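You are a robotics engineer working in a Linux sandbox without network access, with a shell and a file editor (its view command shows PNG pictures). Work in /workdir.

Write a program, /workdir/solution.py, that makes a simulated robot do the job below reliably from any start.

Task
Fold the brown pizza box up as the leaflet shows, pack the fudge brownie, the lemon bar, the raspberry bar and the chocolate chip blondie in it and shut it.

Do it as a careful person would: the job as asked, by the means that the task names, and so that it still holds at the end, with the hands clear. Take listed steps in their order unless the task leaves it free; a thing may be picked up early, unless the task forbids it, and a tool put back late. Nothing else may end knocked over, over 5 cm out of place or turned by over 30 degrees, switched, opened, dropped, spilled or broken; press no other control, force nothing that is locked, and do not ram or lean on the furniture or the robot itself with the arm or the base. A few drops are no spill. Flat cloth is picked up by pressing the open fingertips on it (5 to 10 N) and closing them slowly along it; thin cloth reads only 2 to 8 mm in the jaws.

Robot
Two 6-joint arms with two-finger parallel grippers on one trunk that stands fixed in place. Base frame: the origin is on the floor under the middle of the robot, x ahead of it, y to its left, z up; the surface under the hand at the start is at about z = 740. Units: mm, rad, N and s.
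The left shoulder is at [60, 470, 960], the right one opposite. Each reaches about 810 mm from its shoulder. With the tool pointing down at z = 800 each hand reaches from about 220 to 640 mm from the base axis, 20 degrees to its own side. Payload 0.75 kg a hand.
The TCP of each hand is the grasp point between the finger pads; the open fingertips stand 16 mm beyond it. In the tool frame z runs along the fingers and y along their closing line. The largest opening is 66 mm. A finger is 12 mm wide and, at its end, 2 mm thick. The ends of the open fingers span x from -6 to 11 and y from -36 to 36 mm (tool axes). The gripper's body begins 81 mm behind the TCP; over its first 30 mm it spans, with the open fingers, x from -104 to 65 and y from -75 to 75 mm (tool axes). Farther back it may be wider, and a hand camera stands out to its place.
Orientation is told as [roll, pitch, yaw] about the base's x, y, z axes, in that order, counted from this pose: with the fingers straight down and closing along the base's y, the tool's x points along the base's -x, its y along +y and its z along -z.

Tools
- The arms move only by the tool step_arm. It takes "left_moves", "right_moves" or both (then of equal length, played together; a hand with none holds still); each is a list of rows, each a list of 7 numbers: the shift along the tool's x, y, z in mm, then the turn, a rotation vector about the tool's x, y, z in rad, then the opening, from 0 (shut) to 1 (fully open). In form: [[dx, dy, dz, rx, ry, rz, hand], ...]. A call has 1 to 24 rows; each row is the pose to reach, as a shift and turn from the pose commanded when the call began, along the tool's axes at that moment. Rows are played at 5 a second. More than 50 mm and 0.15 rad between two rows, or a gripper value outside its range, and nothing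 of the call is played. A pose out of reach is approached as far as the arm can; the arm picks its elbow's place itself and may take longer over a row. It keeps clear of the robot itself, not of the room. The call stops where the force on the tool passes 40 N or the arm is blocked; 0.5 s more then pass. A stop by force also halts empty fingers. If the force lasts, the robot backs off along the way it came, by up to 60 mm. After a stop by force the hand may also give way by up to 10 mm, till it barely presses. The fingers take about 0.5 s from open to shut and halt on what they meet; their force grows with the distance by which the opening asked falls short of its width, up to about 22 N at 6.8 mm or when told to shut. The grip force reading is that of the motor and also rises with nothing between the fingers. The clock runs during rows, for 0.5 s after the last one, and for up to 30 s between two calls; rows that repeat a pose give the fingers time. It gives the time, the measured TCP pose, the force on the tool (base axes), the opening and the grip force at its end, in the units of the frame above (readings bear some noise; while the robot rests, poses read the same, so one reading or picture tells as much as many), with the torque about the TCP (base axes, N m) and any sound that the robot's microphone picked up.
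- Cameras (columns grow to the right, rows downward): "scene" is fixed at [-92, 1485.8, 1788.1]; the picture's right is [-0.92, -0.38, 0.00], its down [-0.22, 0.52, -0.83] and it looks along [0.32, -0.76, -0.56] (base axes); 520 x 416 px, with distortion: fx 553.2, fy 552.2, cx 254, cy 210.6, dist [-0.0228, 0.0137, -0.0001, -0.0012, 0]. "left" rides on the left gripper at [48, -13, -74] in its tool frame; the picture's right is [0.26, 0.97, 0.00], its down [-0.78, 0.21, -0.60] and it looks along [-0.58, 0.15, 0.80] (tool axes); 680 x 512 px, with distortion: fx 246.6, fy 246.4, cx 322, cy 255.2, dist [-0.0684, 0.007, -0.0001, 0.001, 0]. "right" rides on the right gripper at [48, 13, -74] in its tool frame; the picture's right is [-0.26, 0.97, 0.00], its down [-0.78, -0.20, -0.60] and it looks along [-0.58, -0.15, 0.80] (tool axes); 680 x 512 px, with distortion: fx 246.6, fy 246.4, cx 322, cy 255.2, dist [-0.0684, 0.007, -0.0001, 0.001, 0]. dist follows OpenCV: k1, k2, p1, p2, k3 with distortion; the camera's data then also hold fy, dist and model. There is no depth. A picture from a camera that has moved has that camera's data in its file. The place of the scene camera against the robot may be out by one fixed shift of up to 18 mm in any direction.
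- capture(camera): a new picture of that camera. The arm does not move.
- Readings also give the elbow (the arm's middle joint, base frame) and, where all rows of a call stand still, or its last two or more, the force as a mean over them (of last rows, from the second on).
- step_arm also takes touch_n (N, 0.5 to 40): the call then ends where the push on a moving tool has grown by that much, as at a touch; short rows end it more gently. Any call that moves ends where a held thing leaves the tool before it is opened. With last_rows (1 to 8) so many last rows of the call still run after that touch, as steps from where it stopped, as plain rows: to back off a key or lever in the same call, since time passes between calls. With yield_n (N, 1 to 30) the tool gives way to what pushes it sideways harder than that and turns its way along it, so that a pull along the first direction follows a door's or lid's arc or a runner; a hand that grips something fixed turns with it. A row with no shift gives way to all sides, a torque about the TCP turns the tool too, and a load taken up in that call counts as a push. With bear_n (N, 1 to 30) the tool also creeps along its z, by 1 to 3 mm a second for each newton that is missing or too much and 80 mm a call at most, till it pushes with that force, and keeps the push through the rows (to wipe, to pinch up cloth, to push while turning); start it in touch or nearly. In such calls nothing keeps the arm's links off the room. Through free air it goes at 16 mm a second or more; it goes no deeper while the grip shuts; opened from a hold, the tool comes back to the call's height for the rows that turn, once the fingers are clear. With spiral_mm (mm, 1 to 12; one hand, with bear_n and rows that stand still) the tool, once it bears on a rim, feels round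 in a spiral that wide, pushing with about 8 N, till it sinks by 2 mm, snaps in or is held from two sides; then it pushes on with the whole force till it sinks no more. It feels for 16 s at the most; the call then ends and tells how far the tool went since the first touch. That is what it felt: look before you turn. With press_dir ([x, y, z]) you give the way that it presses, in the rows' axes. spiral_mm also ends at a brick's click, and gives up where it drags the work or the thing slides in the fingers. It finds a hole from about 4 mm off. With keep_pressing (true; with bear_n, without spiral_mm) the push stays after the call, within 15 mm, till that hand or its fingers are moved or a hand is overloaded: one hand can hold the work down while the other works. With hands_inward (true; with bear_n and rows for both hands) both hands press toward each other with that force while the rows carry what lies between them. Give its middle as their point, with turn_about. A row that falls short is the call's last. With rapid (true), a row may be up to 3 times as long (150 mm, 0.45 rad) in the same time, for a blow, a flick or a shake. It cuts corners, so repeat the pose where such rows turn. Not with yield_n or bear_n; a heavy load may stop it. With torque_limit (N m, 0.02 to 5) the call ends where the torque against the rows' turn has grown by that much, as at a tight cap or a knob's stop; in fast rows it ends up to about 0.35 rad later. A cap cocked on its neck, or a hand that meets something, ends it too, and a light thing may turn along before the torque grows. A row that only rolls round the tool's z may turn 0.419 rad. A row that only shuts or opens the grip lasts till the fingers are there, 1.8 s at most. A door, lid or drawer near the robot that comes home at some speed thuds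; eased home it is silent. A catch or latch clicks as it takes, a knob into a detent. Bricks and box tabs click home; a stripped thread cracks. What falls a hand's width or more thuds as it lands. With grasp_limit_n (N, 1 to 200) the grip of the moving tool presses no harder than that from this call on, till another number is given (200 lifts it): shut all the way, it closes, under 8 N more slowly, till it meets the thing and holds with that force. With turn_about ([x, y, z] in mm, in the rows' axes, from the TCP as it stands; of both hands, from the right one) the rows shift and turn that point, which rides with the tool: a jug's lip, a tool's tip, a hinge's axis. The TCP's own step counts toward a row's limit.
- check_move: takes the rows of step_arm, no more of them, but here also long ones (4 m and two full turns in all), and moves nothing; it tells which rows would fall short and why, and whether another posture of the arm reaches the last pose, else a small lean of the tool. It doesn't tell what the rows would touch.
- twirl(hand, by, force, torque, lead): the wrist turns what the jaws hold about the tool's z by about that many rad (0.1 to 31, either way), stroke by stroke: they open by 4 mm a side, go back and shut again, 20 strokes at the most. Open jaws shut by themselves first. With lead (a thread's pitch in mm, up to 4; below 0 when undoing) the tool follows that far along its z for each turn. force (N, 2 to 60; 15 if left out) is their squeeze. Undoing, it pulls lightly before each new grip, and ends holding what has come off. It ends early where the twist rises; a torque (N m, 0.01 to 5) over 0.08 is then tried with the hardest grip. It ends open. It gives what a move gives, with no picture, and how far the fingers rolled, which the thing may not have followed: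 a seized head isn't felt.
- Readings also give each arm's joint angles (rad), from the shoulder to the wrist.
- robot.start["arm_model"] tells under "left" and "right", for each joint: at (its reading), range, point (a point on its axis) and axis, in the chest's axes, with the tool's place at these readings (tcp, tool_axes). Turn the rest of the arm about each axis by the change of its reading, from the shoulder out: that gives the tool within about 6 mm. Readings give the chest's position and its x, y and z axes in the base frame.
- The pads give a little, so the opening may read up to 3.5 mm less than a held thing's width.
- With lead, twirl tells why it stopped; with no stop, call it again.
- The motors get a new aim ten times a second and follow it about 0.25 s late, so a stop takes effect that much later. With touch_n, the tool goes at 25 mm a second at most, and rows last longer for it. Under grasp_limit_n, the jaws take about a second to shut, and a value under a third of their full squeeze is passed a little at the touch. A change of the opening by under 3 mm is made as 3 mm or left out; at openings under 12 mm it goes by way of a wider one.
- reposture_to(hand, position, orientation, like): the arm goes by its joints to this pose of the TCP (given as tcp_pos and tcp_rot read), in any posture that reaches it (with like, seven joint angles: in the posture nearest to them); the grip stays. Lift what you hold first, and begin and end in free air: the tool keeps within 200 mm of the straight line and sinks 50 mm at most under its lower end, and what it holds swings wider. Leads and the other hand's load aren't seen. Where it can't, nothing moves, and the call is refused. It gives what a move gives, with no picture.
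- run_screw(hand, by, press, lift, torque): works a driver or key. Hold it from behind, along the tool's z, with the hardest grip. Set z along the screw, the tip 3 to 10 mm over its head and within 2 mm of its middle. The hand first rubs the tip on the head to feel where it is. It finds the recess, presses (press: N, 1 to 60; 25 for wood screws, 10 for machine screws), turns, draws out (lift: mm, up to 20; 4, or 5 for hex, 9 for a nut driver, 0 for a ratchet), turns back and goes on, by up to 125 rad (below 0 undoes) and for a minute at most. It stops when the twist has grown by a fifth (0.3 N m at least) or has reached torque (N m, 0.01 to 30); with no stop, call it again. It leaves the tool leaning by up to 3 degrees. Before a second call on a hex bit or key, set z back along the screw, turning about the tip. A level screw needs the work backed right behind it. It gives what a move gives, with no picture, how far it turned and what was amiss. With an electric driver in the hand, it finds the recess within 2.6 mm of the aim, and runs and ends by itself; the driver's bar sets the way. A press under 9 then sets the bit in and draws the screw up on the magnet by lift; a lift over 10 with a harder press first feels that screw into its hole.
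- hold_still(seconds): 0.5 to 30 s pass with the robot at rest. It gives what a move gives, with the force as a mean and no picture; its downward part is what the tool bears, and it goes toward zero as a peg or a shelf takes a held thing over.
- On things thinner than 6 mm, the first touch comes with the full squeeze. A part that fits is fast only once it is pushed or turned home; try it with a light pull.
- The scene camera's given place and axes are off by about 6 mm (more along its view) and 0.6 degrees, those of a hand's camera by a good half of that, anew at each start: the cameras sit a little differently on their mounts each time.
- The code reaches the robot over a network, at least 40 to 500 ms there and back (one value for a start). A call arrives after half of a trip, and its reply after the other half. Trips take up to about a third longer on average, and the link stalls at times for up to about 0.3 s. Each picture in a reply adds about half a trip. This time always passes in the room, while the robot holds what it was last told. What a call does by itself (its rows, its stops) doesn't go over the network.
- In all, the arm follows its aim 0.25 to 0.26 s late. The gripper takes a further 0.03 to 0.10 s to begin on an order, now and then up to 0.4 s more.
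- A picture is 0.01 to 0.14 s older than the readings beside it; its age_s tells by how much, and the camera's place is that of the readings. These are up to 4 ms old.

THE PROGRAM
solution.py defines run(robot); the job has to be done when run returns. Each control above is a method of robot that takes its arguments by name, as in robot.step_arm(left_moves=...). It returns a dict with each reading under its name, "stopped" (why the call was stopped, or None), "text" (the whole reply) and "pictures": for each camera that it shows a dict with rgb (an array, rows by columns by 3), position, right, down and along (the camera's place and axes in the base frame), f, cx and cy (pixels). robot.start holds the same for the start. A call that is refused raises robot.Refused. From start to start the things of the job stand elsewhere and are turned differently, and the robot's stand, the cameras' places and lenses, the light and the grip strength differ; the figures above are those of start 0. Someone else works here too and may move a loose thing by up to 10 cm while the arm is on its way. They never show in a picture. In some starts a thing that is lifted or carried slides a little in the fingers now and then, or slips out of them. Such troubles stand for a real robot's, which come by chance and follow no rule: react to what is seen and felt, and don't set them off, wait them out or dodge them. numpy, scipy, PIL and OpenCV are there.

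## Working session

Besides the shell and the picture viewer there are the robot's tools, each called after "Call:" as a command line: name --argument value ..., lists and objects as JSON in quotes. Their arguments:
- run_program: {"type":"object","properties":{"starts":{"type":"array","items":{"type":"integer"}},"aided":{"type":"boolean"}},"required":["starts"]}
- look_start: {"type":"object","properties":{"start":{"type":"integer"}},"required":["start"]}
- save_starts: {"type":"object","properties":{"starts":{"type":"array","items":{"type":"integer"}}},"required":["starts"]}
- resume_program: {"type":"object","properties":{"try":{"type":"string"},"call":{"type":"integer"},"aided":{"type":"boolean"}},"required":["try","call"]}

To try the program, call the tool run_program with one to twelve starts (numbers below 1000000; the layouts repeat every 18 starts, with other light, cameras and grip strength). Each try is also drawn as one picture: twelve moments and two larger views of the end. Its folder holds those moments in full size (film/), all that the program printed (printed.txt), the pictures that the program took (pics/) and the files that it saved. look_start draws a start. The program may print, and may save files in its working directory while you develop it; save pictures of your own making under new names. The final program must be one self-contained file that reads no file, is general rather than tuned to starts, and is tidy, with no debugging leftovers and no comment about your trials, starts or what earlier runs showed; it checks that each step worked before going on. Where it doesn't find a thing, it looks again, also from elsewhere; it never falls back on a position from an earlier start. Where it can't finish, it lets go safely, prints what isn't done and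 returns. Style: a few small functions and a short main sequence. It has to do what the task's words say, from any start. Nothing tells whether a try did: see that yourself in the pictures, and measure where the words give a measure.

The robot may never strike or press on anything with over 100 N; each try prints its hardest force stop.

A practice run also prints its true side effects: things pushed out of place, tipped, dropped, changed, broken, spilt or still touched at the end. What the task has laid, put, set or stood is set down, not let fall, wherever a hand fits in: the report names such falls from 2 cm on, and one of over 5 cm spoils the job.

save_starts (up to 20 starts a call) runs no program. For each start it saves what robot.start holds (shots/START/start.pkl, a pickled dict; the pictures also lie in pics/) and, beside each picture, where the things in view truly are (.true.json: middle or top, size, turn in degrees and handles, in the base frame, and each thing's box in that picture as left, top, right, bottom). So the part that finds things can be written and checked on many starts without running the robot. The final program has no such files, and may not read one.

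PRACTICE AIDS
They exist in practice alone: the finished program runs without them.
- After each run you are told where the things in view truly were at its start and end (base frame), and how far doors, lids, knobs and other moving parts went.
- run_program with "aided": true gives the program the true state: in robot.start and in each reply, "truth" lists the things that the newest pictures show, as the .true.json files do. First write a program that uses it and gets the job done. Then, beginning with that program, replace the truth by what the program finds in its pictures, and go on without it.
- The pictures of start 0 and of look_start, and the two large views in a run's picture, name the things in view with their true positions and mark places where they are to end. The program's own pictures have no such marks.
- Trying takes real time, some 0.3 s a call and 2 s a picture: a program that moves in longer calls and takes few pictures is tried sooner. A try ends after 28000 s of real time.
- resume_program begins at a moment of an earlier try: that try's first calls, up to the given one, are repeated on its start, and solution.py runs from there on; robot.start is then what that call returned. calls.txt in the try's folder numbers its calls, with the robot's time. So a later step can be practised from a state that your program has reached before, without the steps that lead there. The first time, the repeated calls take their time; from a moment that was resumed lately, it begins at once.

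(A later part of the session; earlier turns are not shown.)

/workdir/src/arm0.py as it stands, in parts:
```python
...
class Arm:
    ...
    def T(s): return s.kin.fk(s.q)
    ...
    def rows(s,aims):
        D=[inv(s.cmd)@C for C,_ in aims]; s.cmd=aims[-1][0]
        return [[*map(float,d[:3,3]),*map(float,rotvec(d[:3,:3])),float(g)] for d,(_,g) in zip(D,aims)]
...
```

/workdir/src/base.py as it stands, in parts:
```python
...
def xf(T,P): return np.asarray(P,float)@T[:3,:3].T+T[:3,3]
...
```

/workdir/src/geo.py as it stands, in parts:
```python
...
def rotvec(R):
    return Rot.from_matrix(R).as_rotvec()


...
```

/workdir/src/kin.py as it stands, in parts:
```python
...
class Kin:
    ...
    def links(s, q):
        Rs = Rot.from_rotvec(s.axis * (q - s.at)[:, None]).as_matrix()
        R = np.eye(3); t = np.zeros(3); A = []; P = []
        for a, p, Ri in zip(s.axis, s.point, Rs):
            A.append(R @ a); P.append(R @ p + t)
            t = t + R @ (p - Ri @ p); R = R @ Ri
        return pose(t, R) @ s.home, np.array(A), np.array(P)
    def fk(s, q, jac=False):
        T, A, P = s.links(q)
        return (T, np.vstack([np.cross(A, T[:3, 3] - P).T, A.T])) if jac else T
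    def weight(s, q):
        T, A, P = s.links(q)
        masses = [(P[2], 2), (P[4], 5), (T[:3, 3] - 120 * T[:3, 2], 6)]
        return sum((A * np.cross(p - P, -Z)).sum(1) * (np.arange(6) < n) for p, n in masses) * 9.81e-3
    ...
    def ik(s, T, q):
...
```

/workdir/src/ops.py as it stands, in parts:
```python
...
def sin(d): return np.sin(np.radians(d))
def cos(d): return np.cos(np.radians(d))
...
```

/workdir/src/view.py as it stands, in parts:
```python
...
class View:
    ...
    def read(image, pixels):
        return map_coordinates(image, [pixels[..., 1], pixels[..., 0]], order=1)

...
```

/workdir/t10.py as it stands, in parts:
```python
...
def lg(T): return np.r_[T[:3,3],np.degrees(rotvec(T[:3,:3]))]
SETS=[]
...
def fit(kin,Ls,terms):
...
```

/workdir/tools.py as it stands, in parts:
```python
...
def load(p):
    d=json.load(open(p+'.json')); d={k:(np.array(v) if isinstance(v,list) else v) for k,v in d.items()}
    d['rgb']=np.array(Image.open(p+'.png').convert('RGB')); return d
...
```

```bash
cd /workdir && cat > t11.py <<'E'
from t10 import *
from scipy.optimize import minimize
def twist(T,axis,point): # effect of 1 deg about axis in camera frame
    return np.r_[T[:3,:3].T@np.cross(axis,T[:3,3]-point)*np.pi/180,T[:3,:3].T@axis]
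def feats(kin,l,T):
    q=l['qr']; _,A,P=kin.links(q+l['off']); J=np.array([twist(T,a,p) for a,p in zip(A,P)]).T; F={}
    for j in range(6):
        F[f'off{j}']=J[:,j:j+1]
        F[f'sin{j}']=J[:,j:j+1]*[np.sin(q[j]),np.cos(q[j])]; F[f'sin2{j}']=J[:,j:j+1]*[np.sin(2*q[j]),np.cos(2*q[j])]
        F[f'flex{j}']=J[:,j:j+1]*l['g'][j]/[1,10,6,.3,.3,1][j]; F[f'back{j}']=J[:,j:j+1]*np.sign(l['dq'][j]); F[f'scale{j}']=J[:,j:j+1]*q[j]
        F[f'gs{j}']=J[:,j:j+1]*np.tanh(l['g'][j]/.03)
    F['mountp']=np.eye(6)[:,:3]; F['mountr']=np.eye(6)[:,3:]
    R=np.eye(3); Rs=Rot.from_rotvec(kin.axis*(q-kin.at)[:,None]).as_matrix()
    for j in range(6):
        F[f'linkp{j}']=np.r_[T[:3,:3].T@R,np.zeros((3,3))]; F[f'linkr{j}']=np.array([twist(T,R[:,k],P[j]) for k in range(3)]).T; R=R@Rs[j]
    F['tablez']=np.r_[T[2,:3],0,0,0][:,None]
    return F
DATA=[]
for name,h,kin,Ls in SETS:
    x,_,_,_,parts=fit(kin,Ls,[off,mount,base]); E=[];Fs=[];Cs=[]
    for l in Ls:
        l['off']=np.radians(parts[0]); T=kin.fk(l['qr']+l['off'])@l['M']; F=feats(kin,l,T)
        e=lg(inv(T)@l['T'])+sum(F[f'off{j}'][:,0]*parts[0][j] for j in range(6))
        E.append(e); Fs.append(F); Cs.append(inv(l['H']))
    DATA.append((np.concatenate(E),{k:np.vstack([F[k] for F in Fs]) for k in Fs[0]},Cs))
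pickle.dump(DATA,open('v/lin.pkl','wb'))
E
python t11.py; cat > t12.py <<'E'
import pickle,numpy as np
from scipy.linalg import block_diag
from scipy.optimize import minimize
DATA=pickle.load(open('v/lin.pkl','rb')); names=list(DATA[0][1])+['pix','np','nr']
KS=[]
for e,F,Cs in DATA:
    n=len(Cs); KS.append(np.array([F[k]@F[k].T for k in F]+[block_diag(*Cs),np.diag(np.tile([1,1,1,0,0,0.],n)),np.diag(np.tile([0,0,0,1,1,1.],n))]))
def f(x,on):
    v=np.exp(2*x)*on; c=0; g=0
    for (e,_,_),K in zip(DATA,KS):
        C=np.tensordot(v,K,1); Ci=np.linalg.inv(C); a=Ci@e; c+=0.5*(e@a+np.linalg.slogdet(C)[1]); g=g+v*np.tensordot(K,Ci-np.outer(a,a),2)
    return c,g
for drop in [(),('linkr',),('linkp',),('sin',),('flex','gs','back'),('sin','flex','gs','back','scale')]:
    on=np.array([not k.startswith(drop) if drop else True for k in names])
    r=minimize(f,np.full(len(names),-1.),args=(on,),jac=True,method='L-BFGS-B',options=dict(maxiter=150))
    print(drop,round(r.fun,1),{k:round(float(np.exp(x)),2) for k,x,o in zip(names,r.x,on) if o and np.exp(x)>0.03})
E
time python t12.py
```

```text
() -621.8 {'off0': 0.44, 'sin0': 0.07, 'flex0': 0.37, 'gs0': 0.37, 'off1': 0.22, 'sin1': 0.08, 'scale1': 0.05, 'gs1': 0.22, 'off2': 0.11, 'flex2': 0.14, 'gs2': 0.11, 'off3': 1.48, 'off4': 1.61, 'scale4': 0.04, 'off5': 1.86, 'flex5': 0.37, 'scale5': 0.03, 'gs5': 5.48, 'mountp': 2.73, 'mountr': 0.22, 'linkp0': 3.78, 'linkr0': 0.32, 'linkp1': 0.17, 'linkp2': 0.54, 'linkr2': 0.04, 'linkp3': 0.29, 'linkr3': 0.06, 'linkp5': 0.35, 'tablez': 0.09, 'pix': 1.09, 'np': 0.16}
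('linkr',) -363.0 {'off0': 0.57, 'sin0': 0.08, 'flex0': 0.37, 'gs0': 0.37, 'off1': 0.16, 'sin21': 0.07, 'flex1': 0.08, 'gs1': 0.16, 'off2': 0.11, 'flex2': 0.19, 'gs2': 0.11, 'off3': 1.54, 'scale3': 0.08, 'off4': 1.6, 'scale4': 0.05, 'off5': 1.89, 'flex5': 0.37, 'scale5': 0.05, 'gs5': 6.45, 'mountp': 2.65, 'mountr': 0.2, 'linkp0': 3.88, 'linkp1': 0.44, 'linkp2': 0.76, 'linkp3': 0.6, 'linkp5': 0.88, 'tablez': 0.16, 'pix': 1.4, 'nr': 0.03}
('linkp',) -106.5 {'off0': 0.52, 'flex0': 0.37, 'scale0': 0.19, 'gs0': 0.37, 'off1': 0.49, 'scale1': 0.31, 'gs1': 0.49, 'off2': 0.43, 'scale2': 0.14, 'gs2': 0.43, 'off3': 1.44, 'flex3': 0.06, 'off4': 1.63, 'scale4': 0.13, 'off5': 1.84, 'flex5': 0.37, 'scale5': 0.07, 'gs5': 0.04, 'mountp': 3.31, 'mountr': 0.24, 'linkr0': 0.32, 'linkr1': 0.08, 'linkr2': 0.15, 'linkr3': 0.23, 'tablez': 2.43, 'pix': 1.28, 'np': 0.7}
('sin',) -617.8 {'off0': 0.47, 'flex0': 0.37, 'scale0': 0.04, 'gs0': 0.37, 'off1': 0.22, 'scale1': 0.09, 'gs1': 0.22, 'off2': 0.12, 'flex2': 0.14, 'gs2': 0.12, 'off3': 1.48, 'off4': 1.62, 'scale4': 0.04, 'off5': 1.86, 'flex5': 0.37, 'scale5': 0.03, 'gs5': 6.24, 'mountp': 2.74, 'mountr': 0.22, 'linkp0': 3.81, 'linkr0': 0.32, 'linkp2': 0.57, 'linkr2': 0.05, 'linkp3': 0.26, 'linkr3': 0.06, 'linkp5': 0.34, 'tablez': 0.03, 'pix': 1.1, 'np': 0.16}
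('flex', 'gs', 'back') -616.4 {'off0': 0.45, 'sin0': 0.06, 'off1': 0.31, 'sin1': 0.1, 'off2': 0.18, 'off3': 1.48, 'off4': 1.62, 'scale4': 0.03, 'off5': 1.86, 'scale5': 0.04, 'mountp': 2.73, 'mountr': 0.22, 'linkp0': 3.8, 'linkr0': 0.32, 'linkp2': 0.47, 'linkr2': 0.04, 'linkp3': 0.51, 'linkr3': 0.06, 'linkp5': 0.37, 'pix': 1.09, 'np': 0.12}
('sin', 'flex', 'gs', 'back', 'scale') -588.3 {'off0': 0.46, 'off1': 0.35, 'off2': 0.19, 'off3': 1.48, 'off4': 1.64, 'off5': 1.86, 'mountp': 2.75, 'mountr': 0.23, 'linkp0': 3.81, 'linkr0': 0.33, 'linkp1': 0.51, 'linkp2': 0.47, 'linkr2': 0.06, 'linkp3': 0.37, 'linkr3': 0.06, 'linkp4': 0.16, 'linkp5': 0.38, 'pix': 1.15, 'np': 0.11}
real	0m35.770s
user	1m7.858s
sys	0m0.154s
```

```bash
cd /workdir
cat > t13.py <<'E'
from offv import *
exec(open('src/kin.py').read())
res=pickle.load(open('v/cal.pkl','rb'))
for s in range(18):
    st=pickle.load(open(f'shots/{s}/start.pkl','rb')); th=json.load(open(f'shots/{s}/pics/000_scene.true.json'))['things']; b=[t for t in th if t['name']=='brown pizza box'][0]
    print(s,st['chest position'],b['centre'],b['size'],st['left_tcp_pos'],st['right_tcp_pos'],np.round(st['arm_model']['left']['point'][1],1))
D={}
for d,(log,servo,MODEL) in res.items():
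    for h in('left','right'):
        kin=Kin(MODEL[h],np.array([0,0,960.])); sv=[s for s in servo if s[0]==h]; rows=[]
        for a,b in zip(sv,sv[1:]):
            qc=kin.ik(b[2],b[4])[0]; rows.append((b[1]=='travel',(qc-b[4])*1000,(b[4]-a[4])*1000,kin.weight(b[4]),b[4]))
        D[d[-7:],h]=[np.array(x) for x in zip(*rows)]
pickle.dump(D,open('v/servo.pkl','wb'))
for j in range(6):
    print('joint',j)
    for k,(tr,lead,dq,g,q) in D.items():
        out=[]
        for sel in(~tr,tr):
            m=sel&(abs(dq[:,j])>4); s=np.sign(dq[m,j]); G=g[m,j]; F=np.c_[np.ones(m.sum()),s] if j not in(1,) else np.c_[np.ones(m.sum()),G-9,s,s*(G-9)]
            x=np.linalg.lstsq(F,lead[m,j],rcond=None)[0]; out+=[x,round(np.std(lead[m,j]-F@x),1)]
        print('  ',k[0],k[1][0],*out)
E
python t13.py
```

```text
0 [0.2, 0.1, 959.9] [458.0, 199.0, 741.0] [183.0, 193.0, 3.0] [281.3, 70.0, 1057.9] [308.2, -174.6, 1076.0] [ 60. 470.   0.]
1 [0.0, -0.0, 959.9] [425.0, 276.0, 741.0] [183.0, 193.0, 3.0] [309.8, 172.2, 1052.3] [350.5, -48.3, 1005.7] [ 60. 470.   0.]
2 [-0.0, -0.0, 960.0] [360.0, 124.0, 741.0] [183.0, 193.0, 3.0] [348.3, 62.3, 1006.4] [340.4, -243.3, 1043.6] [ 60. 470.   0.]
3 [-0.1, -0.0, 960.2] [510.0, 313.0, 741.0] [183.0, 193.0, 3.0] [358.4, 215.7, 1007.6] [321.2, -148.6, 1011.2] [ 60. 470.   0.]
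4 [-0.0, -0.1, 959.9] [355.0, 160.0, 741.0] [183.0, 193.0, 3.0] [325.2, 140.1, 1004.6] [393.0, -227.8, 1023.7] [ 60. 470.   0.]
5 [0.0, -0.1, 960.1] [328.0, 285.0, 741.0] [183.0, 193.0, 3.0] [325.6, 140.2, 1055.6] [384.1, -164.8, 976.2] [ 60. 470.   0.]
6 [-0.1, 0.1, 959.9] [442.0, 93.0, 741.0] [183.0, 193.0, 3.0] [346.3, 72.0, 977.2] [361.0, -211.9, 1038.7] [ 60. 470.   0.]
7 [0.1, 0.1, 960.0] [458.0, 196.0, 741.0] [183.0, 193.0, 3.0] [320.1, 151.6, 1025.7] [431.1, -232.7, 990.1] [ 60. 470.   0.]
8 [-0.0, -0.1, 960.0] [341.0, 155.0, 741.0] [183.0, 193.0, 3.0] [287.5, 38.3, 1055.9] [453.1, -325.8, 977.5] [ 60. 470.   0.]
9 [-0.1, 0.1, 960.0] [458.0, 213.0, 741.0] [183.0, 193.0, 3.0] [321.7, 147.5, 1009.8] [379.5, -175.2, 967.9] [ 60. 470.   0.]
10 [-0.1, -0.0, 960.0] [411.0, 228.0, 741.0] [183.0, 193.0, 3.0] [327.6, 135.4, 1061.0] [476.1, -300.6, 971.0] [ 60. 470.   0.]
11 [-0.0, -0.0, 960.0] [395.0, 150.0, 741.0] [183.0, 193.0, 3.0] [275.4, 92.2, 1055.1] [321.3, -149.4, 1064.3] [ 60. 470.   0.]
12 [-0.1, -0.0, 959.9] [507.0, 284.0, 741.0] [183.0, 193.0, 3.0] [407.3, 259.5, 1040.9] [330.3, -127.1, 1013.1] [ 60. 470.   0.]
13 [0.0, 0.1, 960.0] [359.0, 304.0, 741.0] [183.0, 193.0, 3.0] [451.2, 328.6, 1015.9] [284.6, -56.5, 1064.2] [ 60. 470.   0.]
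14 [0.0, -0.0, 959.9] [396.0, 294.0, 741.0] [183.0, 193.0, 3.0] [340.3, 243.0, 1051.6] [352.5, -28.2, 995.9] [ 60. 470.   0.]
15 [0.1, -0.1, 959.9] [384.0, 136.0, 741.0] [183.0, 193.0, 3.0] [342.8, 88.8, 1043.6] [338.9, -245.5, 1028.4] [ 60. 470.   0.]
16 [0.1, -0.1, 960.0] [399.0, 158.0, 741.0] [183.0, 193.0, 3.0] [341.2, 95.4, 1007.1] [314.5, -163.2, 1073.4] [ 60. 470.   0.]
17 [-0.1, 0.0, 959.9] [560.0, 300.0, 741.0] [183.0, 193.0, 3.0] [459.6, 286.1, 994.9] [272.3, -99.9, 1070.2] [ 60. 470.   0.]
joint 0
   _start4 l [0.1 3.6] 2.3 [-0.3  3.3] 2.5
   _start4 r [0.6 3.3] 2.4 [-0.3  2.9] 1.3
   _start0 l [0.2 3. ] 1.9 [0.1 3.5] 1.9
   _start0 r [-0.1  4.1] 2.0 [-0.1  3.8] 1.1
   _start1 l [-0.7  3. ] 2.0 [-0.7  3.4] 1.4
   _start1 r [-0.1  2.7] 1.3 [0.2 3. ] 0.8
   start11 l [0.  4.3] 3.4 [-0.1  5.1] 2.3
   start11 r [-0.6  3.6] 2.0 [0.1 3.4] 1.2
   start16 l [-0.6  3.6] 2.5 [-0.3  5.2] 1.8
   start16 r [-0.1  2.8] 2.0 [0.2 2.3] 1.1
   _start9 l [0.3 2.9] 1.9 [-0.4  4.1] 1.7
   _start9 r [-0.1  2.9] 1.4 [-0.5  2.9] 1.1
joint 1
   _start4 l [-18.5  -1.7  16.5   1. ] 2.2 [-18.7  -1.6  17.4   1.3] 1.6
   _start4 r [-19.7  -1.8  18.    1.1] 1.6 [-19.9  -1.7  17.1   1.3] 1.5
   _start0 l [-20.4  -2.1  19.    1.2] 2.1 [-17.5  -1.4  17.7   0.8] 2.2
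   _start0 r [-20.9  -1.6  18.5   1.3] 1.6 [-20.4  -1.5  18.6   0.9] 1.4
   _start1 l [-20.   -2.1  18.9   1.1] 2.3 [-19.1  -1.6  18.7   1.2] 1.6
   _start1 r [-20.4  -2.   17.7   1. ] 2.1 [-20.1  -1.8  17.6   1.4] 1.6
   start11 l [-20.9  -2.5  13.7   0.4] 5.9 [-21.5  -2.7  18.6   1.2] 1.8
   start11 r [-20.4  -2.4  18.3   1.3] 2.8 [-20.8  -1.7  16.2   0.8] 1.9
   start16 l [-18.5  -1.5  18.4   1.2] 2.5 [-19.5  -1.7  18.5   0.9] 2.1
   start16 r [-19.6  -2.1  17.2   1.1] 1.8 [-19.4  -1.8  17.2   0.8] 1.6
   _start9 l [-18.5  -1.7  16.9   1.1] 1.8 [-20.7  -2.5  17.5   1.3] 1.3
   _start9 r [-20.7  -1.9  19.3   1.5] 1.6 [-20.1  -2.2  19.7   1. ] 1.2
joint 2
   _start4 l [-6.3  9.7] 3.1 [-6.5 11.4] 3.0
   _start4 r [-7.7 10.5] 3.7 [-6.5  9.5] 3.3
   _start0 l [-6.1  9.4] 2.5 [-6.1 10.4] 1.9
   _start0 r [-6.8  9.3] 3.5 [-7.  10.3] 3.5
   _start1 l [-6.4 10.5] 3.0 [-6.6  9.8] 2.2
   _start1 r [-6.9  7.6] 4.3 [-7.1  9.1] 3.8
   start11 l [-6.9  7.9] 3.9 [-6.  9.] 2.5
   start11 r [-6.6 10.1] 4.5 [-5.3  7.4] 3.7
   start16 l [-7.   9.4] 3.9 [-5.2  8.5] 2.6
   start16 r [-7.   7.9] 3.0 [-5.8  9.3] 3.0
   _start9 l [-6.6  7.8] 2.9 [-5.   7.7] 2.1
   _start9 r [-7.1  8. ] 3.4 [-6.8  7.6] 2.3
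joint 3
   _start4 l [1.1 3.8] 3.7 [1.  5.6] 3.4
   _start4 r [-0.9  6.3] 6.0 [-1.4  7.1] 5.0
   _start0 l [1.  3.2] 3.5 [1.1 5.3] 3.9
   _start0 r [1.1 3.5] 5.8 [1.  5.1] 6.1
   _start1 l [-0.4  2.7] 3.2 [-0.   4.7] 3.9
   _start1 r [-0.4  4.4] 7.9 [-0.5  3.1] 7.0
   start11 l [-1.   4.1] 3.1 [-0.2  5.9] 3.1
   start11 r [1.  2.5] 6.6 [0.3 3.7] 4.3
   start16 l [2.1 3.8] 3.9 [3.3 6.5] 4.1
   start16 r [1.3 3.5] 8.4 [1.1 2. ] 8.1
   _start9 l [-0.5  2.4] 3.9 [0.3 6.9] 2.4
   _start9 r [0.7 3.3] 4.7 [2.2 2.8] 5.0
joint 4
   _start4 l [1.  4.1] 2.7 [0.9 5.5] 1.6
   _start4 r [-1.2  4.3] 3.4 [-1.5  4.2] 3.5
   _start0 l [0.9 5.2] 2.9 [0.6 6.8] 2.9
   _start0 r [-1.5  5.5] 3.7 [-1.4  7.5] 4.5
   _start1 l [1. 6.] 2.9 [1.  6.3] 2.6
   _start1 r [-1.5  4.4] 4.3 [-2.   4.8] 4.1
   start11 l [-0.4  3.9] 4.1 [-0.6  4. ] 3.1
   start11 r [-0.9  6.5] 3.7 [-2.2  3.6] 3.2
   start16 l [1.2 5.5] 3.2 [0.3 5.4] 3.1
   start16 r [-0.6  4.1] 3.8 [-2.1  3.4] 3.0
   _start9 l [0.6 6.3] 2.5 [-0.   5.6] 2.8
   _start9 r [-1.4  4.9] 3.8 [-0.6  6.7] 4.2
joint 5
   _start4 l [0.2 4.5] 3.7 [-0.2  6.1] 3.1
   _start4 r [2.2 4.9] 7.2 [-0.3  6.9] 4.9
   _start0 l [1.1 4.5] 3.4 [0.1 4. ] 4.6
   _start0 r [-0.5  2.2] 5.9 [0.1 3.4] 6.6
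   _start1 l [-0.9  3.8] 2.6 [-0.2  4.7] 2.5
   _start1 r [-0.   2.9] 8.3 [1.3 5.5] 6.5
   start11 l [0.1 3.8] 4.7 [-0.1  4.3] 3.3
   start11 r [-0.7  3. ] 6.6 [0.1 4.1] 3.5
   start16 l [-1.7  3.7] 3.2 [0.2 4.8] 3.1
   start16 r [-0.5  2.7] 8.9 [-0.5  4. ] 7.1
   _start9 l [0.4 3.9] 3.7 [-0.   4.9] 3.2
   _start9 r [1.  3.3] 5.5 [-1.1  3.5] 5.2
```

```bash
cd /workdir && cat > t14.py <<'E'
from offv import *
D=pickle.load(open('v/servo.pkl','rb'))
tr,lead,dq,g,q=[np.concatenate(x) for x in zip(*D.values())]; sid=np.concatenate([np.full(len(v[0]),i) for i,v in enumerate(D.values())])
good=abs(q[:,4])>0.45
for j in range(6):
    m=good&(abs(dq[:,j])>8); s=np.sign(dq[m,j]); G=g[m,j]
    for nm,F in (('basic',np.c_[s*0+1,G,s,s*abs(G)]),('+q',np.c_[s*0+1,G,s,s*abs(G),np.sin(q[m]),np.cos(q[m])]),('+allg',np.c_[s*0+1,G,s,s*abs(G),g[m][:,1:5]]),('+alls',np.c_[s*0+1,G,s,s*abs(G),np.sign(dq[m])]),('+size',np.c_[s*0+1,G,s,s*abs(G),s*tr[m],s*np.minimum(abs(dq[m,j]),100)/100])):
        x=np.linalg.lstsq(F,lead[m,j],rcond=None)[0]; r=lead[m,j]-F@x; print(j,nm,x,'sd %.1f mad %.1f'%(r.std(),1.48*np.median(abs(r))))
E
python t14.py
```

```text
0 basic [-0.1  0.   3.5  0. ] sd 2.1 mad 1.8
0 +q [-4.  -0.   3.5  0.   0.1 -0.1 -1.3 -0.3 -0.1 -0.1  0.9  4.6  0.6  0.3  0.4 -0.2] sd 2.1 mad 1.8
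0 +allg [ 0.2 -0.   3.5  0.  -0.   0.   0.1  0.3] sd 2.1 mad 1.8
0 +alls [-0.1  0.   1.7  0.   1.7 -0.1 -0.2 -0.3 -0.1  0.1] sd 2.1 mad 1.8
0 +size [-0.1  0.   2.5  0.  -1.3  2.6] sd 2.0 mad 1.8
1 basic [-2.2 -2.   7.7  1.1] sd 2.5 mad 2.4
1 +q [-1.9 -1.9  7.6  1.2 -0.6 -0.1  1.2  0.2 -0.6  0.2 -1.1  0.3 -0.3  0.3 -1.7 -0.2] sd 2.4 mad 2.4
1 +allg [-3.8 -1.   7.6  1.1 -1.   0.3  0.2 -1.5] sd 2.4 mad 2.4
1 +alls [-2.2 -2.   3.7  1.1 -0.1  3.7 -0.2  0.1  0.4  0.2] sd 2.4 mad 2.4
1 +size [-2.  -2.   6.9  1.1 -0.8  1.8] sd 2.4 mad 2.3
2 basic [-0.6 -1.1  7.3  0.3] sd 3.5 mad 3.2
2 +q [-5.8 -0.   7.1  0.3  0.5  2.6 -4.4 -0.7  0.4 -0.3  0.8  1.3 -3.3  0.5 -0.9  0.3] sd 3.5 mad 3.1
2 +allg [ 0.1 -0.5  7.5  0.3 -0.2 -0.5  0.6  0.1] sd 3.5 mad 3.1
2 +alls [-0.1 -1.2  3.8  0.2  0.1 -0.4  3.8 -0.1 -0.6 -0.2] sd 3.5 mad 3.0
2 +size [-1.  -1.   6.7  0.1 -1.3  3.4] sd 3.4 mad 3.1
3 basic [  0.1 -10.6   3.8   0.5] sd 3.9 mad 3.3
3 +q [ 0.5 -8.1  3.9  0.2  1.3 -0.2  0.1  1.7 -1.5  0.3  2.7 -1.9 -0.5  0.8 -1.6 -0.1] sd 3.8 mad 3.3
3 +allg [ 0.3 -5.3  3.8  0.5 -0.   0.  -5.3 -0.1] sd 3.9 mad 3.2
3 +alls [  0.2 -10.2   1.7   0.9  -0.5   0.    0.1   1.7  -0.1  -0.2] sd 3.9 mad 3.2
3 +size [  0.1 -10.8   2.2   0.5  -1.5   3.4] sd 3.8 mad 3.3
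4 basic [ 0.1 -5.7  5.2 -0.1] sd 3.3 mad 3.2
4 +q [-0.5 -3.5  5.3 -0.6  0.4  2.3  1.8  1.1  2.4  0.1 -0.7 -2.5 -2.  -1.2 -0.6  0.1] sd 3.2 mad 3.3
4 +allg [-2.6 -3.3  5.2 -0.3  0.1  0.3 -0.7 -3.3] sd 3.3 mad 3.3
4 +alls [ 0.1 -5.6  2.6 -0.1 -0.2  0.2  0.   0.1  2.6  0. ] sd 3.3 mad 3.2
4 +size [ 0.  -5.6  3.7 -0.4 -1.5  3.3] sd 3.2 mad 3.2
5 basic [  -0.1 -563.5    4.3 -979.5] sd 4.6 mad 4.0
5 +q [   -2.6  -360.3     4.4 -1000.7    -0.8     0.7    -2.7    -1.8     1.9    -0.7    -1.7     5.1     0.3    -0.6     1.5     0.4] sd 4.5 mad 4.2
5 +allg [    0.2 -1117.8     4.4 -1219.     -0.      0.      2.3     0.1] sd 4.6 mad 4.2
5 +alls [   -0.1  -592.7     2.  -1123.4     0.5     0.     -0.4    -0.4    -0.2     2. ] sd 4.6 mad 4.1
5 +size [   -0.1  -222.3     2.1 -1498.     -0.9     3.8] sd 4.5 mad 4.0
```

```bash
cd /workdir && cat > t15.py <<'E'
from offv import *
D=pickle.load(open('v/servo.pkl','rb'))
tr,lead,dq,g,q=[np.concatenate(x) for x in zip(*D.values())]; sid=np.concatenate([np.full(len(v[0]),i) for i,v in enumerate(D.values())])
s=np.sign(dq); pred=np.array([0,-2.2,-0.6,0,0,0])+g*[0,-2,-1.1,-10,-5.7,0]+s*(np.array([3.5,7.7,7.3,3.8,5.2,4.3])+abs(g)*[0,1.1,.3,0,0,0]); r=lead-pred
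for j in range(6):
    ok=(abs(dq[:,j])>8)&(abs(q[:,4])>0.45); k=np.flatnonzero(ok[1:]&ok[:-1]&~tr[1:])+1
    same=s[k,j]==s[k-1,j]; near=abs(dq[k,j])<25
    c=lambda m: round(np.corrcoef(r[k[m],j],r[k[m]-1,j])[0,1],2)
    print(j,'same',c(same),'near',c(same&near),'rev',c(~same),'near',c(~same&near))
    for a,b in((2,8),(8,16),(16,32),(32,64),(64,200),(200,4000)):
        m=(abs(dq[:,j])>a)&(abs(dq[:,j])<=b)&(abs(q[:,4])>0.45); print('    ',a,b,m.sum(),'along %.1f sd %.1f'%((r[m,j]*s[m,j]).mean(),(r[m,j]*s[m,j]).std()),end=';')
    print()
    # periodicity
    best=[]
    for w in np.arange(2,400,0.5):
        e=0
        for i in range(12):
            m=ok&(sid==i); z=(r[m,j]*np.exp(1j*w*q[m,j])).sum(); e+=abs(z)**2/m.sum()
        best.append((e/12/r[ok,j].var(),w))
    print('   ',[(round(a,1),b) for a,b in sorted(best)[-4:]])
print(np.corrcoef(r[(abs(dq)>8).all(1)&(abs(q[:,4])>0.45)].T).round(2).tolist())
E
python t15.py | sed 's/np.float64//g'
```

```text
0 same 0.1 near -0.14 rev 0.11 near -0.06
     2 8 74 along -1.3 sd 2.1;     8 16 80 along -0.7 sd 2.4;     16 32 124 along -0.4 sd 1.9;     32 64 120 along -0.0 sd 2.2;     64 200 94 along 0.4 sd 2.2;     200 4000 149 along 0.5 sd 1.9;
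    [((1.9), (157.5)), ((1.9), (36.5)), ((1.9), (37.5)), ((1.9), (37.0))]
1 same 0.22 near 0.26 rev 0.01 near -0.31
     2 8 43 along -2.5 sd 8.7;     8 16 53 along -0.2 sd 2.3;     16 32 111 along 0.0 sd 2.7;     32 64 179 along 0.3 sd 2.4;     64 200 111 along 0.6 sd 2.6;     200 4000 141 along 0.9 sd 2.3;
    [((2.7), (3.5)), ((2.9), (3.0)), ((3.1), (2.5)), ((3.3), (2.0))]
2 same 0.03 near 0.03 rev 0.22 near -0.18
     2 8 28 along -3.9 sd 6.5;     8 16 44 along -1.3 sd 2.9;     16 32 84 along -0.7 sd 3.2;     32 64 145 along -0.4 sd 3.3;     64 200 180 along 0.6 sd 3.4;     200 4000 162 along 0.6 sd 4.0;
    [((1.9), (201.0)), ((2.0), (156.0)), ((2.0), (200.5)), ((2.0), (156.5))]
3 same 0.05 near -0.11 rev -0.21 near -0.42
     2 8 55 along -1.8 sd 3.0;     8 16 67 along -1.2 sd 3.4;     16 32 99 along -0.8 sd 3.3;     32 64 117 along 0.3 sd 3.4;     64 200 128 along 0.5 sd 4.4;     200 4000 174 along 0.9 sd 4.1;
    [((2.0), (239.5)), ((2.1), (17.0)), ((2.1), (105.0)), ((2.2), (112.0))]
4 same 0.0 near 0.19 rev 0.06 near -0.02
     2 8 42 along -2.1 sd 4.0;     8 16 73 along -1.4 sd 3.2;     16 32 93 along -0.9 sd 3.1;     32 64 143 along 0.2 sd 3.3;     64 200 166 along 0.4 sd 3.2;     200 4000 132 along 0.7 sd 3.2;
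    [((1.9), (255.5)), ((1.9), (255.0)), ((2.0), (156.0)), ((2.0), (156.5))]
5 same 0.06 near 0.08 rev -0.11 near -0.05
     2 8 35 along -3.8 sd 5.3;     8 16 47 along -2.8 sd 4.2;     16 32 94 along -1.4 sd 4.2;     32 64 116 along -0.2 sd 4.2;     64 200 160 along 0.6 sd 5.2;     200 4000 198 along 0.6 sd 4.3;
    [((2.1), (179.0)), ((2.2), (223.5)), ((2.2), (255.0)), ((2.2), (223.0))]
[[1.0, 0.04, -0.07, -0.47, 0.03, 0.48], [0.04, 1.0, -0.68, 0.01, 0.41, -0.1], [-0.07, -0.68, 1.0, 0.04, -0.64, 0.04], [-0.47, 0.01, 0.04, 1.0, -0.06, -0.75], [0.03, 0.41, -0.64, -0.06, 1.0, -0.01], [0.48, -0.1, 0.04, -0.75, -0.01, 1.0]]
```

```bash
cd /workdir && cat > t16.py <<'E'
from offv import *
exec(open('src/kin.py').read())
res=pickle.load(open('v/cal.pkl','rb')); E=[]
for d,(log,servo,MODEL) in res.items():
    for h in('left','right'):
        kin=Kin(MODEL[h],np.array([0,0,960.])); sv=[s for s in servo if s[0]==h]
        for a,b in zip(sv,sv[1:]):
            q=b[4]; dq=(q-a[4])*1000; s=np.clip(dq/6,-1,1); g=kin.weight(q)
            pred=np.array([0,-2.2,-0.6,0,0,0])+g*[0,-2,-1.1,-10,-5.7,0]+s*(np.array([3.5,7.7,7.3,3.8,5.2,4.3])+abs(g)*[0,1.1,.3,0,0,0])
            C=kin.fk(q+pred/1000); Rr=b[3][:3,:3]
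            if abs(dq[:3]).min()>8: E.append((b[1]=='travel',*(b[2]-C)[:3,3],*(rotvec(b[2][:3,:3]@C[:3,:3].T)*1000),*(xf(b[2],[0,0,-180])-xf(C,[0,0,-180])),*(Rr.T@(b[2]-C)[:3,3])))
E=np.array(E); np.set_printoptions(precision=2)
for t in(0,1):
    e=E[E[:,0]==t,1:]; print(t,len(e),e.mean(0),'\n',e.std(0))
E
python t16.py; grep -n "" runs/081_start1/calls.txt | sed -n 1,12p | cut -c1-300
```

```text
0 293 [-0.01 -0.01 -0.19  0.24  0.53 -0.07  0.11 -0.04 -0.17 -0.01 -0.02  0.19] 
 [0.67 0.65 0.77 2.82 2.79 2.88 0.74 0.69 0.75 0.71 0.72 0.65]
1 232 [-0.02  0.01 -0.26 -0.1   0.31  0.4   0.04  0.03 -0.3   0.09  0.04  0.23] 
 [0.52 0.54 0.74 2.92 2.77 2.7  0.55 0.55 0.67 0.65 0.64 0.55]
1:1 2.8 s step_arm
2:2 4.7 s reposture_to
3:3 6.2 s step_arm
4:4 7.6 s step_arm
5:5 8.1 s capture
6:6 10.2 s reposture_to
7:7 11.8 s step_arm
8:8 13.6 s step_arm
9:9 14.0 s capture
10:10 16.6 s reposture_to
11:11 18.4 s step_arm
12:12 20.0 s step_arm
```

```bash
cd /workdir
cat top.py; python top.py; python - <<'E'
import json
for s in (0,3):
  for t in json.load(open(f'/workdir/shots/{s}/pics/000_scene.true.json'))['things']:
    if 'now' not in t: print(s,{k:v for k,v in t.items() if k not in('box',)})
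E
```

```text
from tools import *
from PIL import ImageDraw
ims=[]
for s in range(18):
    acc=np.zeros((700//3+1,1300//3+1,3)); W=np.zeros(acc.shape[:2])+1e-12
    Xs,Ys=np.meshgrid(800-np.arange(acc.shape[0])*3.,850-np.arange(acc.shape[1])*3.,indexing='ij'); P=np.stack([Xs,Ys,Xs*0+742],-1)
    for c,w0 in (('scene',1),('left',3),('right',3)):
        p=load(f'shots/{s}/pics/000_{c}'); T=camT(p); uv=proj(p,T,P).astype(np.float32); Q=(P-T[:3,3])@T[:3,:3]
        im=cv2.remap(p['rgb'],uv[...,0],uv[...,1],cv2.INTER_LINEAR).astype(float)
        ok=(Q[...,2]>0)&(np.hypot(Q[...,0],Q[...,1])<2*Q[...,2])&(uv[...,0]>0)&(uv[...,1]>0)&(uv[...,0]<p['rgb'].shape[1]-1)&(uv[...,1]<p['rgb'].shape[0]-1)
        w=ok*np.where(im.max(-1)>75,1,1e-4)*(1 if c=='scene' else 1e-2)
        acc+=im*w[...,None]; W+=w
    I=Image.fromarray((acc/W[...,None]).astype(np.uint8)); d=ImageDraw.Draw(I); f=lambda x,y:((850-y)/3,(800-x)/3)
    for sy in (470,-470): d.ellipse([*f(60+598,sy+598),*f(60-598,sy-598)],outline='blue')
    d.ellipse([*f(60+700,-470+700),*f(60-700,-470-700)],outline='cyan')
    for x in range(200,800,100): d.line([f(x,850),f(x,830)],fill='red'); d.text(f(x+10,828),str(x),fill='red')
    for y in range(-400,900,200): d.line([f(100,y),f(125,y)],fill='red'); d.text(f(160,y),str(y),fill='red')
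    d.text((200,2),str(s),fill='red'); ims.append(np.array(I))
sheet(ims,'v/a.png',3)
0 {'name': 'brown pizza box', 'centre': [458.0, 199.0, 741.0], 'size': [183.0, 193.0, 3.0], 'yaw': 17.0, 'tilt': 0, 'foot_top_z': [740.0, 743.0]}
0 {'name': 'fudge brownie', 'centre': [595.0, -283.0, 754.0], 'size': [42.0, 64.0, 20.0], 'yaw': 74.0, 'tilt': 0, 'foot_top_z': [744.0, 764.0]}
0 {'name': 'brown pizza box inside', 'top': [457.0, 201.0, 743.0], 'size': [156.0, 156.0], 'yaw': 17.0}
0 {'name': 'lemon bar', 'centre': [619.0, -213.0, 754.0], 'size': [42.0, 64.0, 20.0], 'yaw': 72.0, 'tilt': 0, 'foot_top_z': [744.0, 764.0]}
0 {'name': 'raspberry bar', 'centre': [491.0, -247.0, 754.0], 'size': [42.0, 64.0, 20.0], 'yaw': 70.0, 'tilt': 0, 'foot_top_z': [744.0, 764.0]}
0 {'name': 'chocolate chip blondie', 'centre': [515.0, -177.0, 754.0], 'size': [42.0, 64.0, 20.0], 'yaw': 68.0, 'tilt': 0, 'foot_top_z': [744.0, 764.0]}
0 {'name': 'air vent', 'centre': [360.0, -395.0, 751.0], 'size': [41.0, 41.0, 22.0], 'yaw': -90.0, 'tilt': 0, 'foot_top_z': [740.0, 762.0]}
0 {'name': 'bottle collar', 'centre': [450.0, -395.0, 752.0], 'size': [54.0, 54.0, 24.0], 'yaw': -90.0, 'tilt': 0, 'foot_top_z': [740.0, 764.0]}
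0 {'name': 'small baking sheet', 'centre': [555.0, -230.0, 746.0], 'size': [170.0, 250.0, 12.0], 'yaw': 71.0, 'tilt': 0, 'foot_top_z': [740.0, 752.0]}
3 {'name': 'brown pizza box', 'centre': [510.0, 313.0, 741.0], 'size': [183.0, 193.0, 3.0], 'yaw': -3.0, 'tilt': 0, 'foot_top_z': [740.0, 743.0]}
3 {'name': 'fudge brownie', 'centre': [438.0, -100.0, 754.0], 'size': [42.0, 64.0, 20.0], 'yaw': -56.0, 'tilt': 0, 'foot_top_z': [744.0, 764.0]}
3 {'name': 'brown pizza box inside', 'top': [510.0, 314.0, 743.0], 'size': [156.0, 156.0], 'yaw': -3.0}
3 {'name': 'lemon bar', 'centre': [477.0, -164.0, 754.0], 'size': [42.0, 64.0, 20.0], 'yaw': -58.0, 'tilt': 0, 'foot_top_z': [744.0, 764.0]}
3 {'name': 'raspberry bar', 'centre': [532.0, -43.0, 754.0], 'size': [42.0, 64.0, 20.0], 'yaw': -60.0, 'tilt': 0, 'foot_top_z': [744.0, 764.0]}
3 {'name': 'chocolate chip blondie', 'centre': [571.0, -107.0, 754.0], 'size': [42.0, 64.0, 20.0], 'yaw': -62.0, 'tilt': 0, 'foot_top_z': [744.0, 764.0]}
3 {'name': 'small baking sheet', 'centre': [505.0, -103.0, 746.0], 'size': [170.0, 250.0, 12.0], 'yaw': -59.0, 'tilt': 0, 'foot_top_z': [740.0, 752.0]}
3 {'name': 'air vent', 'centre': [460.0, -295.0, 751.0], 'size': [41.0, 41.0, 22.0], 'yaw': -90.0, 'tilt': 0, 'foot_top_z': [740.0, 762.0]}
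3 {'name': 'handle ring', 'centre': [375.0, -350.0, 757.0], 'size': [115.0, 60.0, 34.0], 'yaw': -90.0, 'tilt': 0, 'foot_top_z': [740.0, 774.0]}
3 {'name': 'bottle nipple', 'centre': [450.0, -380.0, 758.0], 'size': [41.0, 41.0, 37.0], 'yaw': -90.0, 'tilt': 0, 'foot_top_z': [740.0, 777.0]}
```

View /workdir/v/a.png

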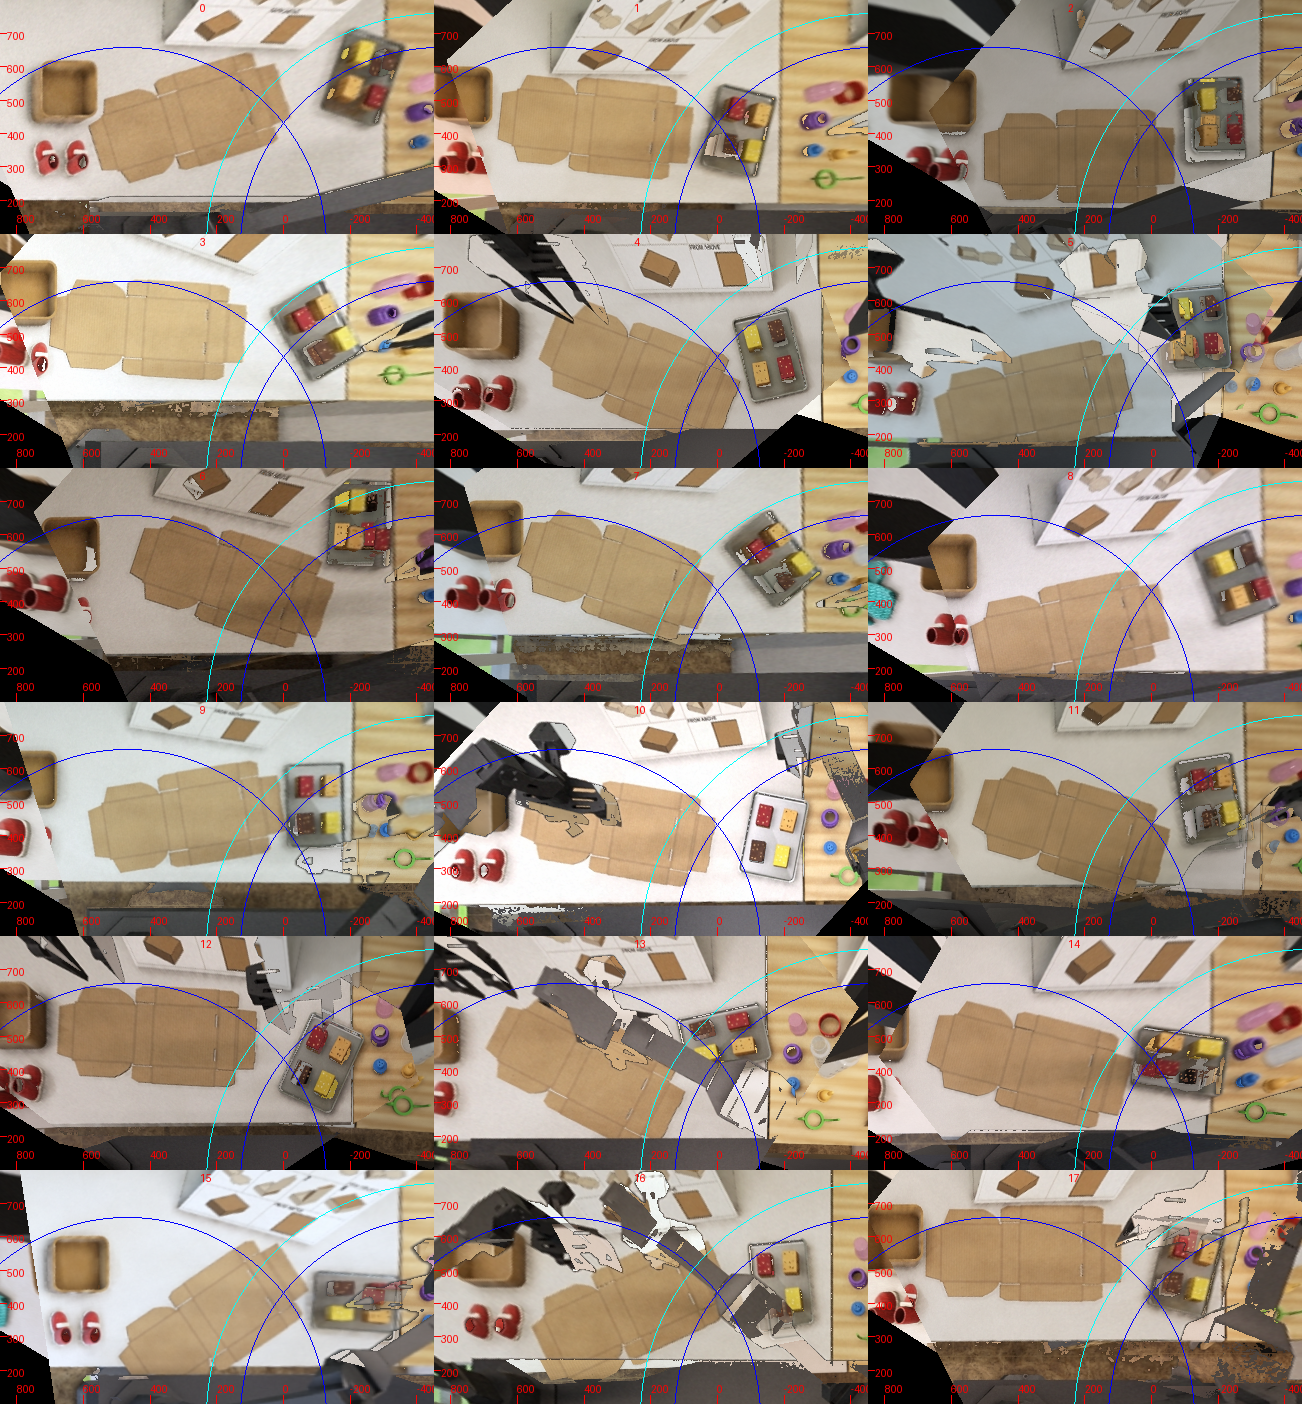

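```bash
cd /workdir && python - <<'E'
from offv import *
for s in range(18):
    seen={}
    for c in('scene','left','right'):
        for t in json.load(open(f'shots/{s}/pics/000_{c}.true.json'))['things']: seen[t['name']]=t
    print(s,[(n[:14],*[int(x) for x in t['centre']],int(t['yaw']))+((t['size'],t.get('tilt')) if s<2 else ()) for n,t in seen.items() if 'centre' in t and any(w in n for w in('leaflet','basket','shoe','sheet'))])
res=pickle.load(open('v/cal.pkl','rb'))
for d,(log,_,_) in res.items():
    for h in('left','right'):
        M=np.array([inv(l['read'])@l['T0'] for l in log if l['h']==h]); print(d[-7:],h,M[:,:3,3].mean(0).round(2).tolist(),M[:,:3,3].std(0).round(2).tolist(),np.degrees(Rot.from_matrix(M[:,:3,:3]).mean().as_rotvec()).round(2).tolist())
E
grep -rh -o "leaflet[^;]*;" runs/*/printed.txt | head -3
```

```text
0 [('small baking s', 555, -230, 746, 71, [170.0, 250.0, 12.0], 0)]
1 [('small baking s', 418, -69, 746, -103, [170.0, 250.0, 12.0], 0)]
2 [('small baking s', 472, -201, 746, 93)]
3 [('small baking s', 505, -103, 746, -59)]
4 [('small baking s', 435, -156, 746, 104)]
5 [('small baking s', 526, -141, 746, 95)]
6 []
7 [('small baking s', 524, -201, 746, -51)]
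8 [('small baking s', 479, -260, 746, 110)]
9 [('small baking s', 485, -90, 746, -88)]
10 [('small baking s', 396, -172, 746, -102)]
11 [('small baking s', 507, -188, 746, -81)]
12 [('small baking s', 421, -121, 746, -115)]
13 []
14 [('small baking s', 416, -55, 746, -9)]
15 [('small baking s', 392, -219, 746, 176)]
16 [('small baking s', 434, -214, 746, -84)]
17 []
_start4 left [48.75, -13.08, -74.0] [0.3, 0.32, 0.24] [-31.25, -23.97, 72.46]
_start4 right [47.82, 12.66, -73.9] [0.67, 0.89, 0.47] [-25.68, -33.47, 100.8]
_start0 left [48.56, -13.08, -74.06] [0.31, 0.27, 0.33] [-31.13, -24.1, 72.44]
_start0 right [48.11, 13.57, -74.46] [0.7, 0.5, 0.49] [-25.64, -33.42, 100.73]
_start1 left [48.74, -12.7, -74.08] [0.35, 0.35, 0.34] [-31.05, -23.95, 72.38]
_start1 right [47.61, 12.65, -73.63] [0.74, 0.89, 0.53] [-25.66, -33.34, 100.79]
start11 left [48.69, -12.93, -74.19] [0.32, 0.34, 0.38] [-31.18, -24.02, 72.47]
start11 right [47.88, 12.92, -73.85] [0.57, 0.82, 0.34] [-25.69, -33.41, 100.77]
start16 left [48.37, -13.11, -73.99] [0.32, 0.39, 0.33] [-31.19, -24.04, 72.4]
start16 right [48.98, 13.01, -75.14] [0.51, 0.42, 0.23] [-25.69, -33.37, 100.75]
_start9 left [48.79, -13.07, -74.06] [0.33, 0.26, 0.26] [-31.18, -23.92, 72.46]
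_start9 right [47.57, 13.62, -73.9] [0.81, 0.65, 0.51] [-25.74, -33.34, 100.84]
```

View /workdir/shots/1/pics/000_scene.png

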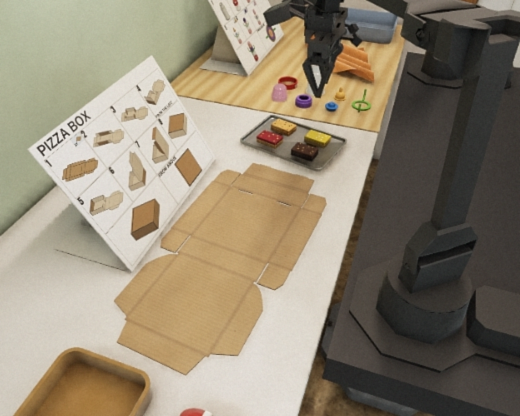

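```bash
cd /workdir && python - <<'E'
from offv import *
np.set_printoptions(precision=2)
res=pickle.load(open('v/cal.pkl','rb'))
for d,(log,_,_) in res.items():
    for h,sg in(('left',-1),('right',1)):
        E=np.array([l['T0'][:3,3]-xf(l['read'],[48.5,13*sg,-74.1]) for l in log if l['h']==h]); print(d[-7:],h,E.mean(0),E.std(0))
E
python - <<'E'
import pickle
st=pickle.load(open('/workdir/shots/9/start.pkl','rb')); print(st.keys()); print(st['text'][:1500]); print(st['arm_model']['right'])
E
```

```text
_start4 left [-0.25 -0.07 -0.06] [0.36 0.26 0.24]
_start4 right [0.4  1.04 0.63] [0.27 0.39 0.45]
_start0 left [-0.07 -0.22  0.04] [0.33 0.27 0.24]
_start0 right [-0.75  0.59  0.66] [0.24 0.16 0.41]
_start1 left [-0.18  0.33  0.02] [0.39 0.37 0.3 ]
_start1 right [1.28 0.68 0.45] [0.27 0.35 0.5 ]
start11 left [-0.22  0.12  0.03] [0.24 0.32 0.43]
start11 right [0.43 1.01 0.36] [0.34 0.26 0.21]
start16 left [ 0.25 -0.14 -0.02] [0.31 0.32 0.35]
start16 right [-0.58 -0.99  0.57] [0.21 0.26 0.23]
_start9 left [-0.31 -0.1  -0.05] [0.31 0.25 0.24]
_start9 right [-0.35  1.29  0.74] [0.31 0.28 0.34]
dict_keys(['stopped', 'text', 'time_s', 'left_tcp_pos', 'left_tcp_rot', 'left_contact_force', 'left_moment', 'left_finger_gap', 'left_grasp_force', 'left_joint angles', 'left_elbow', 'right_tcp_pos', 'right_tcp_rot', 'right_contact_force', 'right_moment', 'right_finger_gap', 'right_grasp_force', 'right_joint angles', 'right_elbow', 'chest position', 'chest axes', 'pictures', 'arm_model'])
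time_s: 0.0
left_tcp_pos: [321.7, 147.5, 1009.8]
left_tcp_rot: [0.009, 0.009, 0.0]
left_contact_force: [0.4, -0.3, -0.2]
left_moment: [0.02, -0.01, -0.03]
left_finger_gap: 66.0
left_grasp_force: 0.1
left_joint angles: [0.888, 0.206, 0.0, 1.471, 0.002, 1.477, 0.887]
left_elbow: [134.8, 377.0, 1240.9]
right_tcp_pos: [379.5, -175.2, 967.9]
right_tcp_rot: [-0.007, 0.007, 0.004]
right_contact_force: [0.0, -0.5, 0.2]
right_moment: [0.0, 0.02, -0.01]
right_finger_gap: 66.0
right_grasp_force: 0.0
right_joint angles: [0.745, 0.291, 0.0, 1.489, -0.002, 1.372, 0.742]
right_elbow: [164.9, -373.0, 1230.0]
chest position: [-0.1, 0.1, 960.0]
chest axes: [[1.0, 0.0004, 0.0], [-0.0004, 1.0, 0.0], [0.0, 0.0, 1.0]]
{'at': [0.74508, 0.29147, 0.0, 1.48929, -0.00087, 1.37131, 0.74211], 'range': [[-3.05433, 3.05433], [-1.81514, 1.22173], [0.0, 0.0], [0.03491, 3.10669], [-3.05433, 3.05433], [-1.8326, 2.19911], [-3.05433, 3.05433]], 'point': [[60.0, -470.0, -48.1], [60.0, -470.0, 0.0], [60.0, -470.0, 0.0], [165.3, -372.9, 270.2], [309.1, -240.3, 228.6], [381.0, -174.0, 207.7], [380.2, -174.8, 103.0]], 'axis': [[0.0, 0.0, 1.0], [-0.678, 0.7351, 0.0], [0.0, 0.0, 0.0], [-0.678, 0.7351, 0.0], [0.7189, 0.6631, -0.2084], [-0.6781, 0.7349, -0.0009], [-0.007, -0.0077, -0.9999]], 'slides': [False, False, False, False, False, False, False], 'tcp': [379.6, -175.5, 8.0], 'tool_axes': [[-1.0, -0.0023, 0.0063], [-0.0024, 1.0, -0.0077], [-0.0063, -0.0077, -1.0]]}
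```

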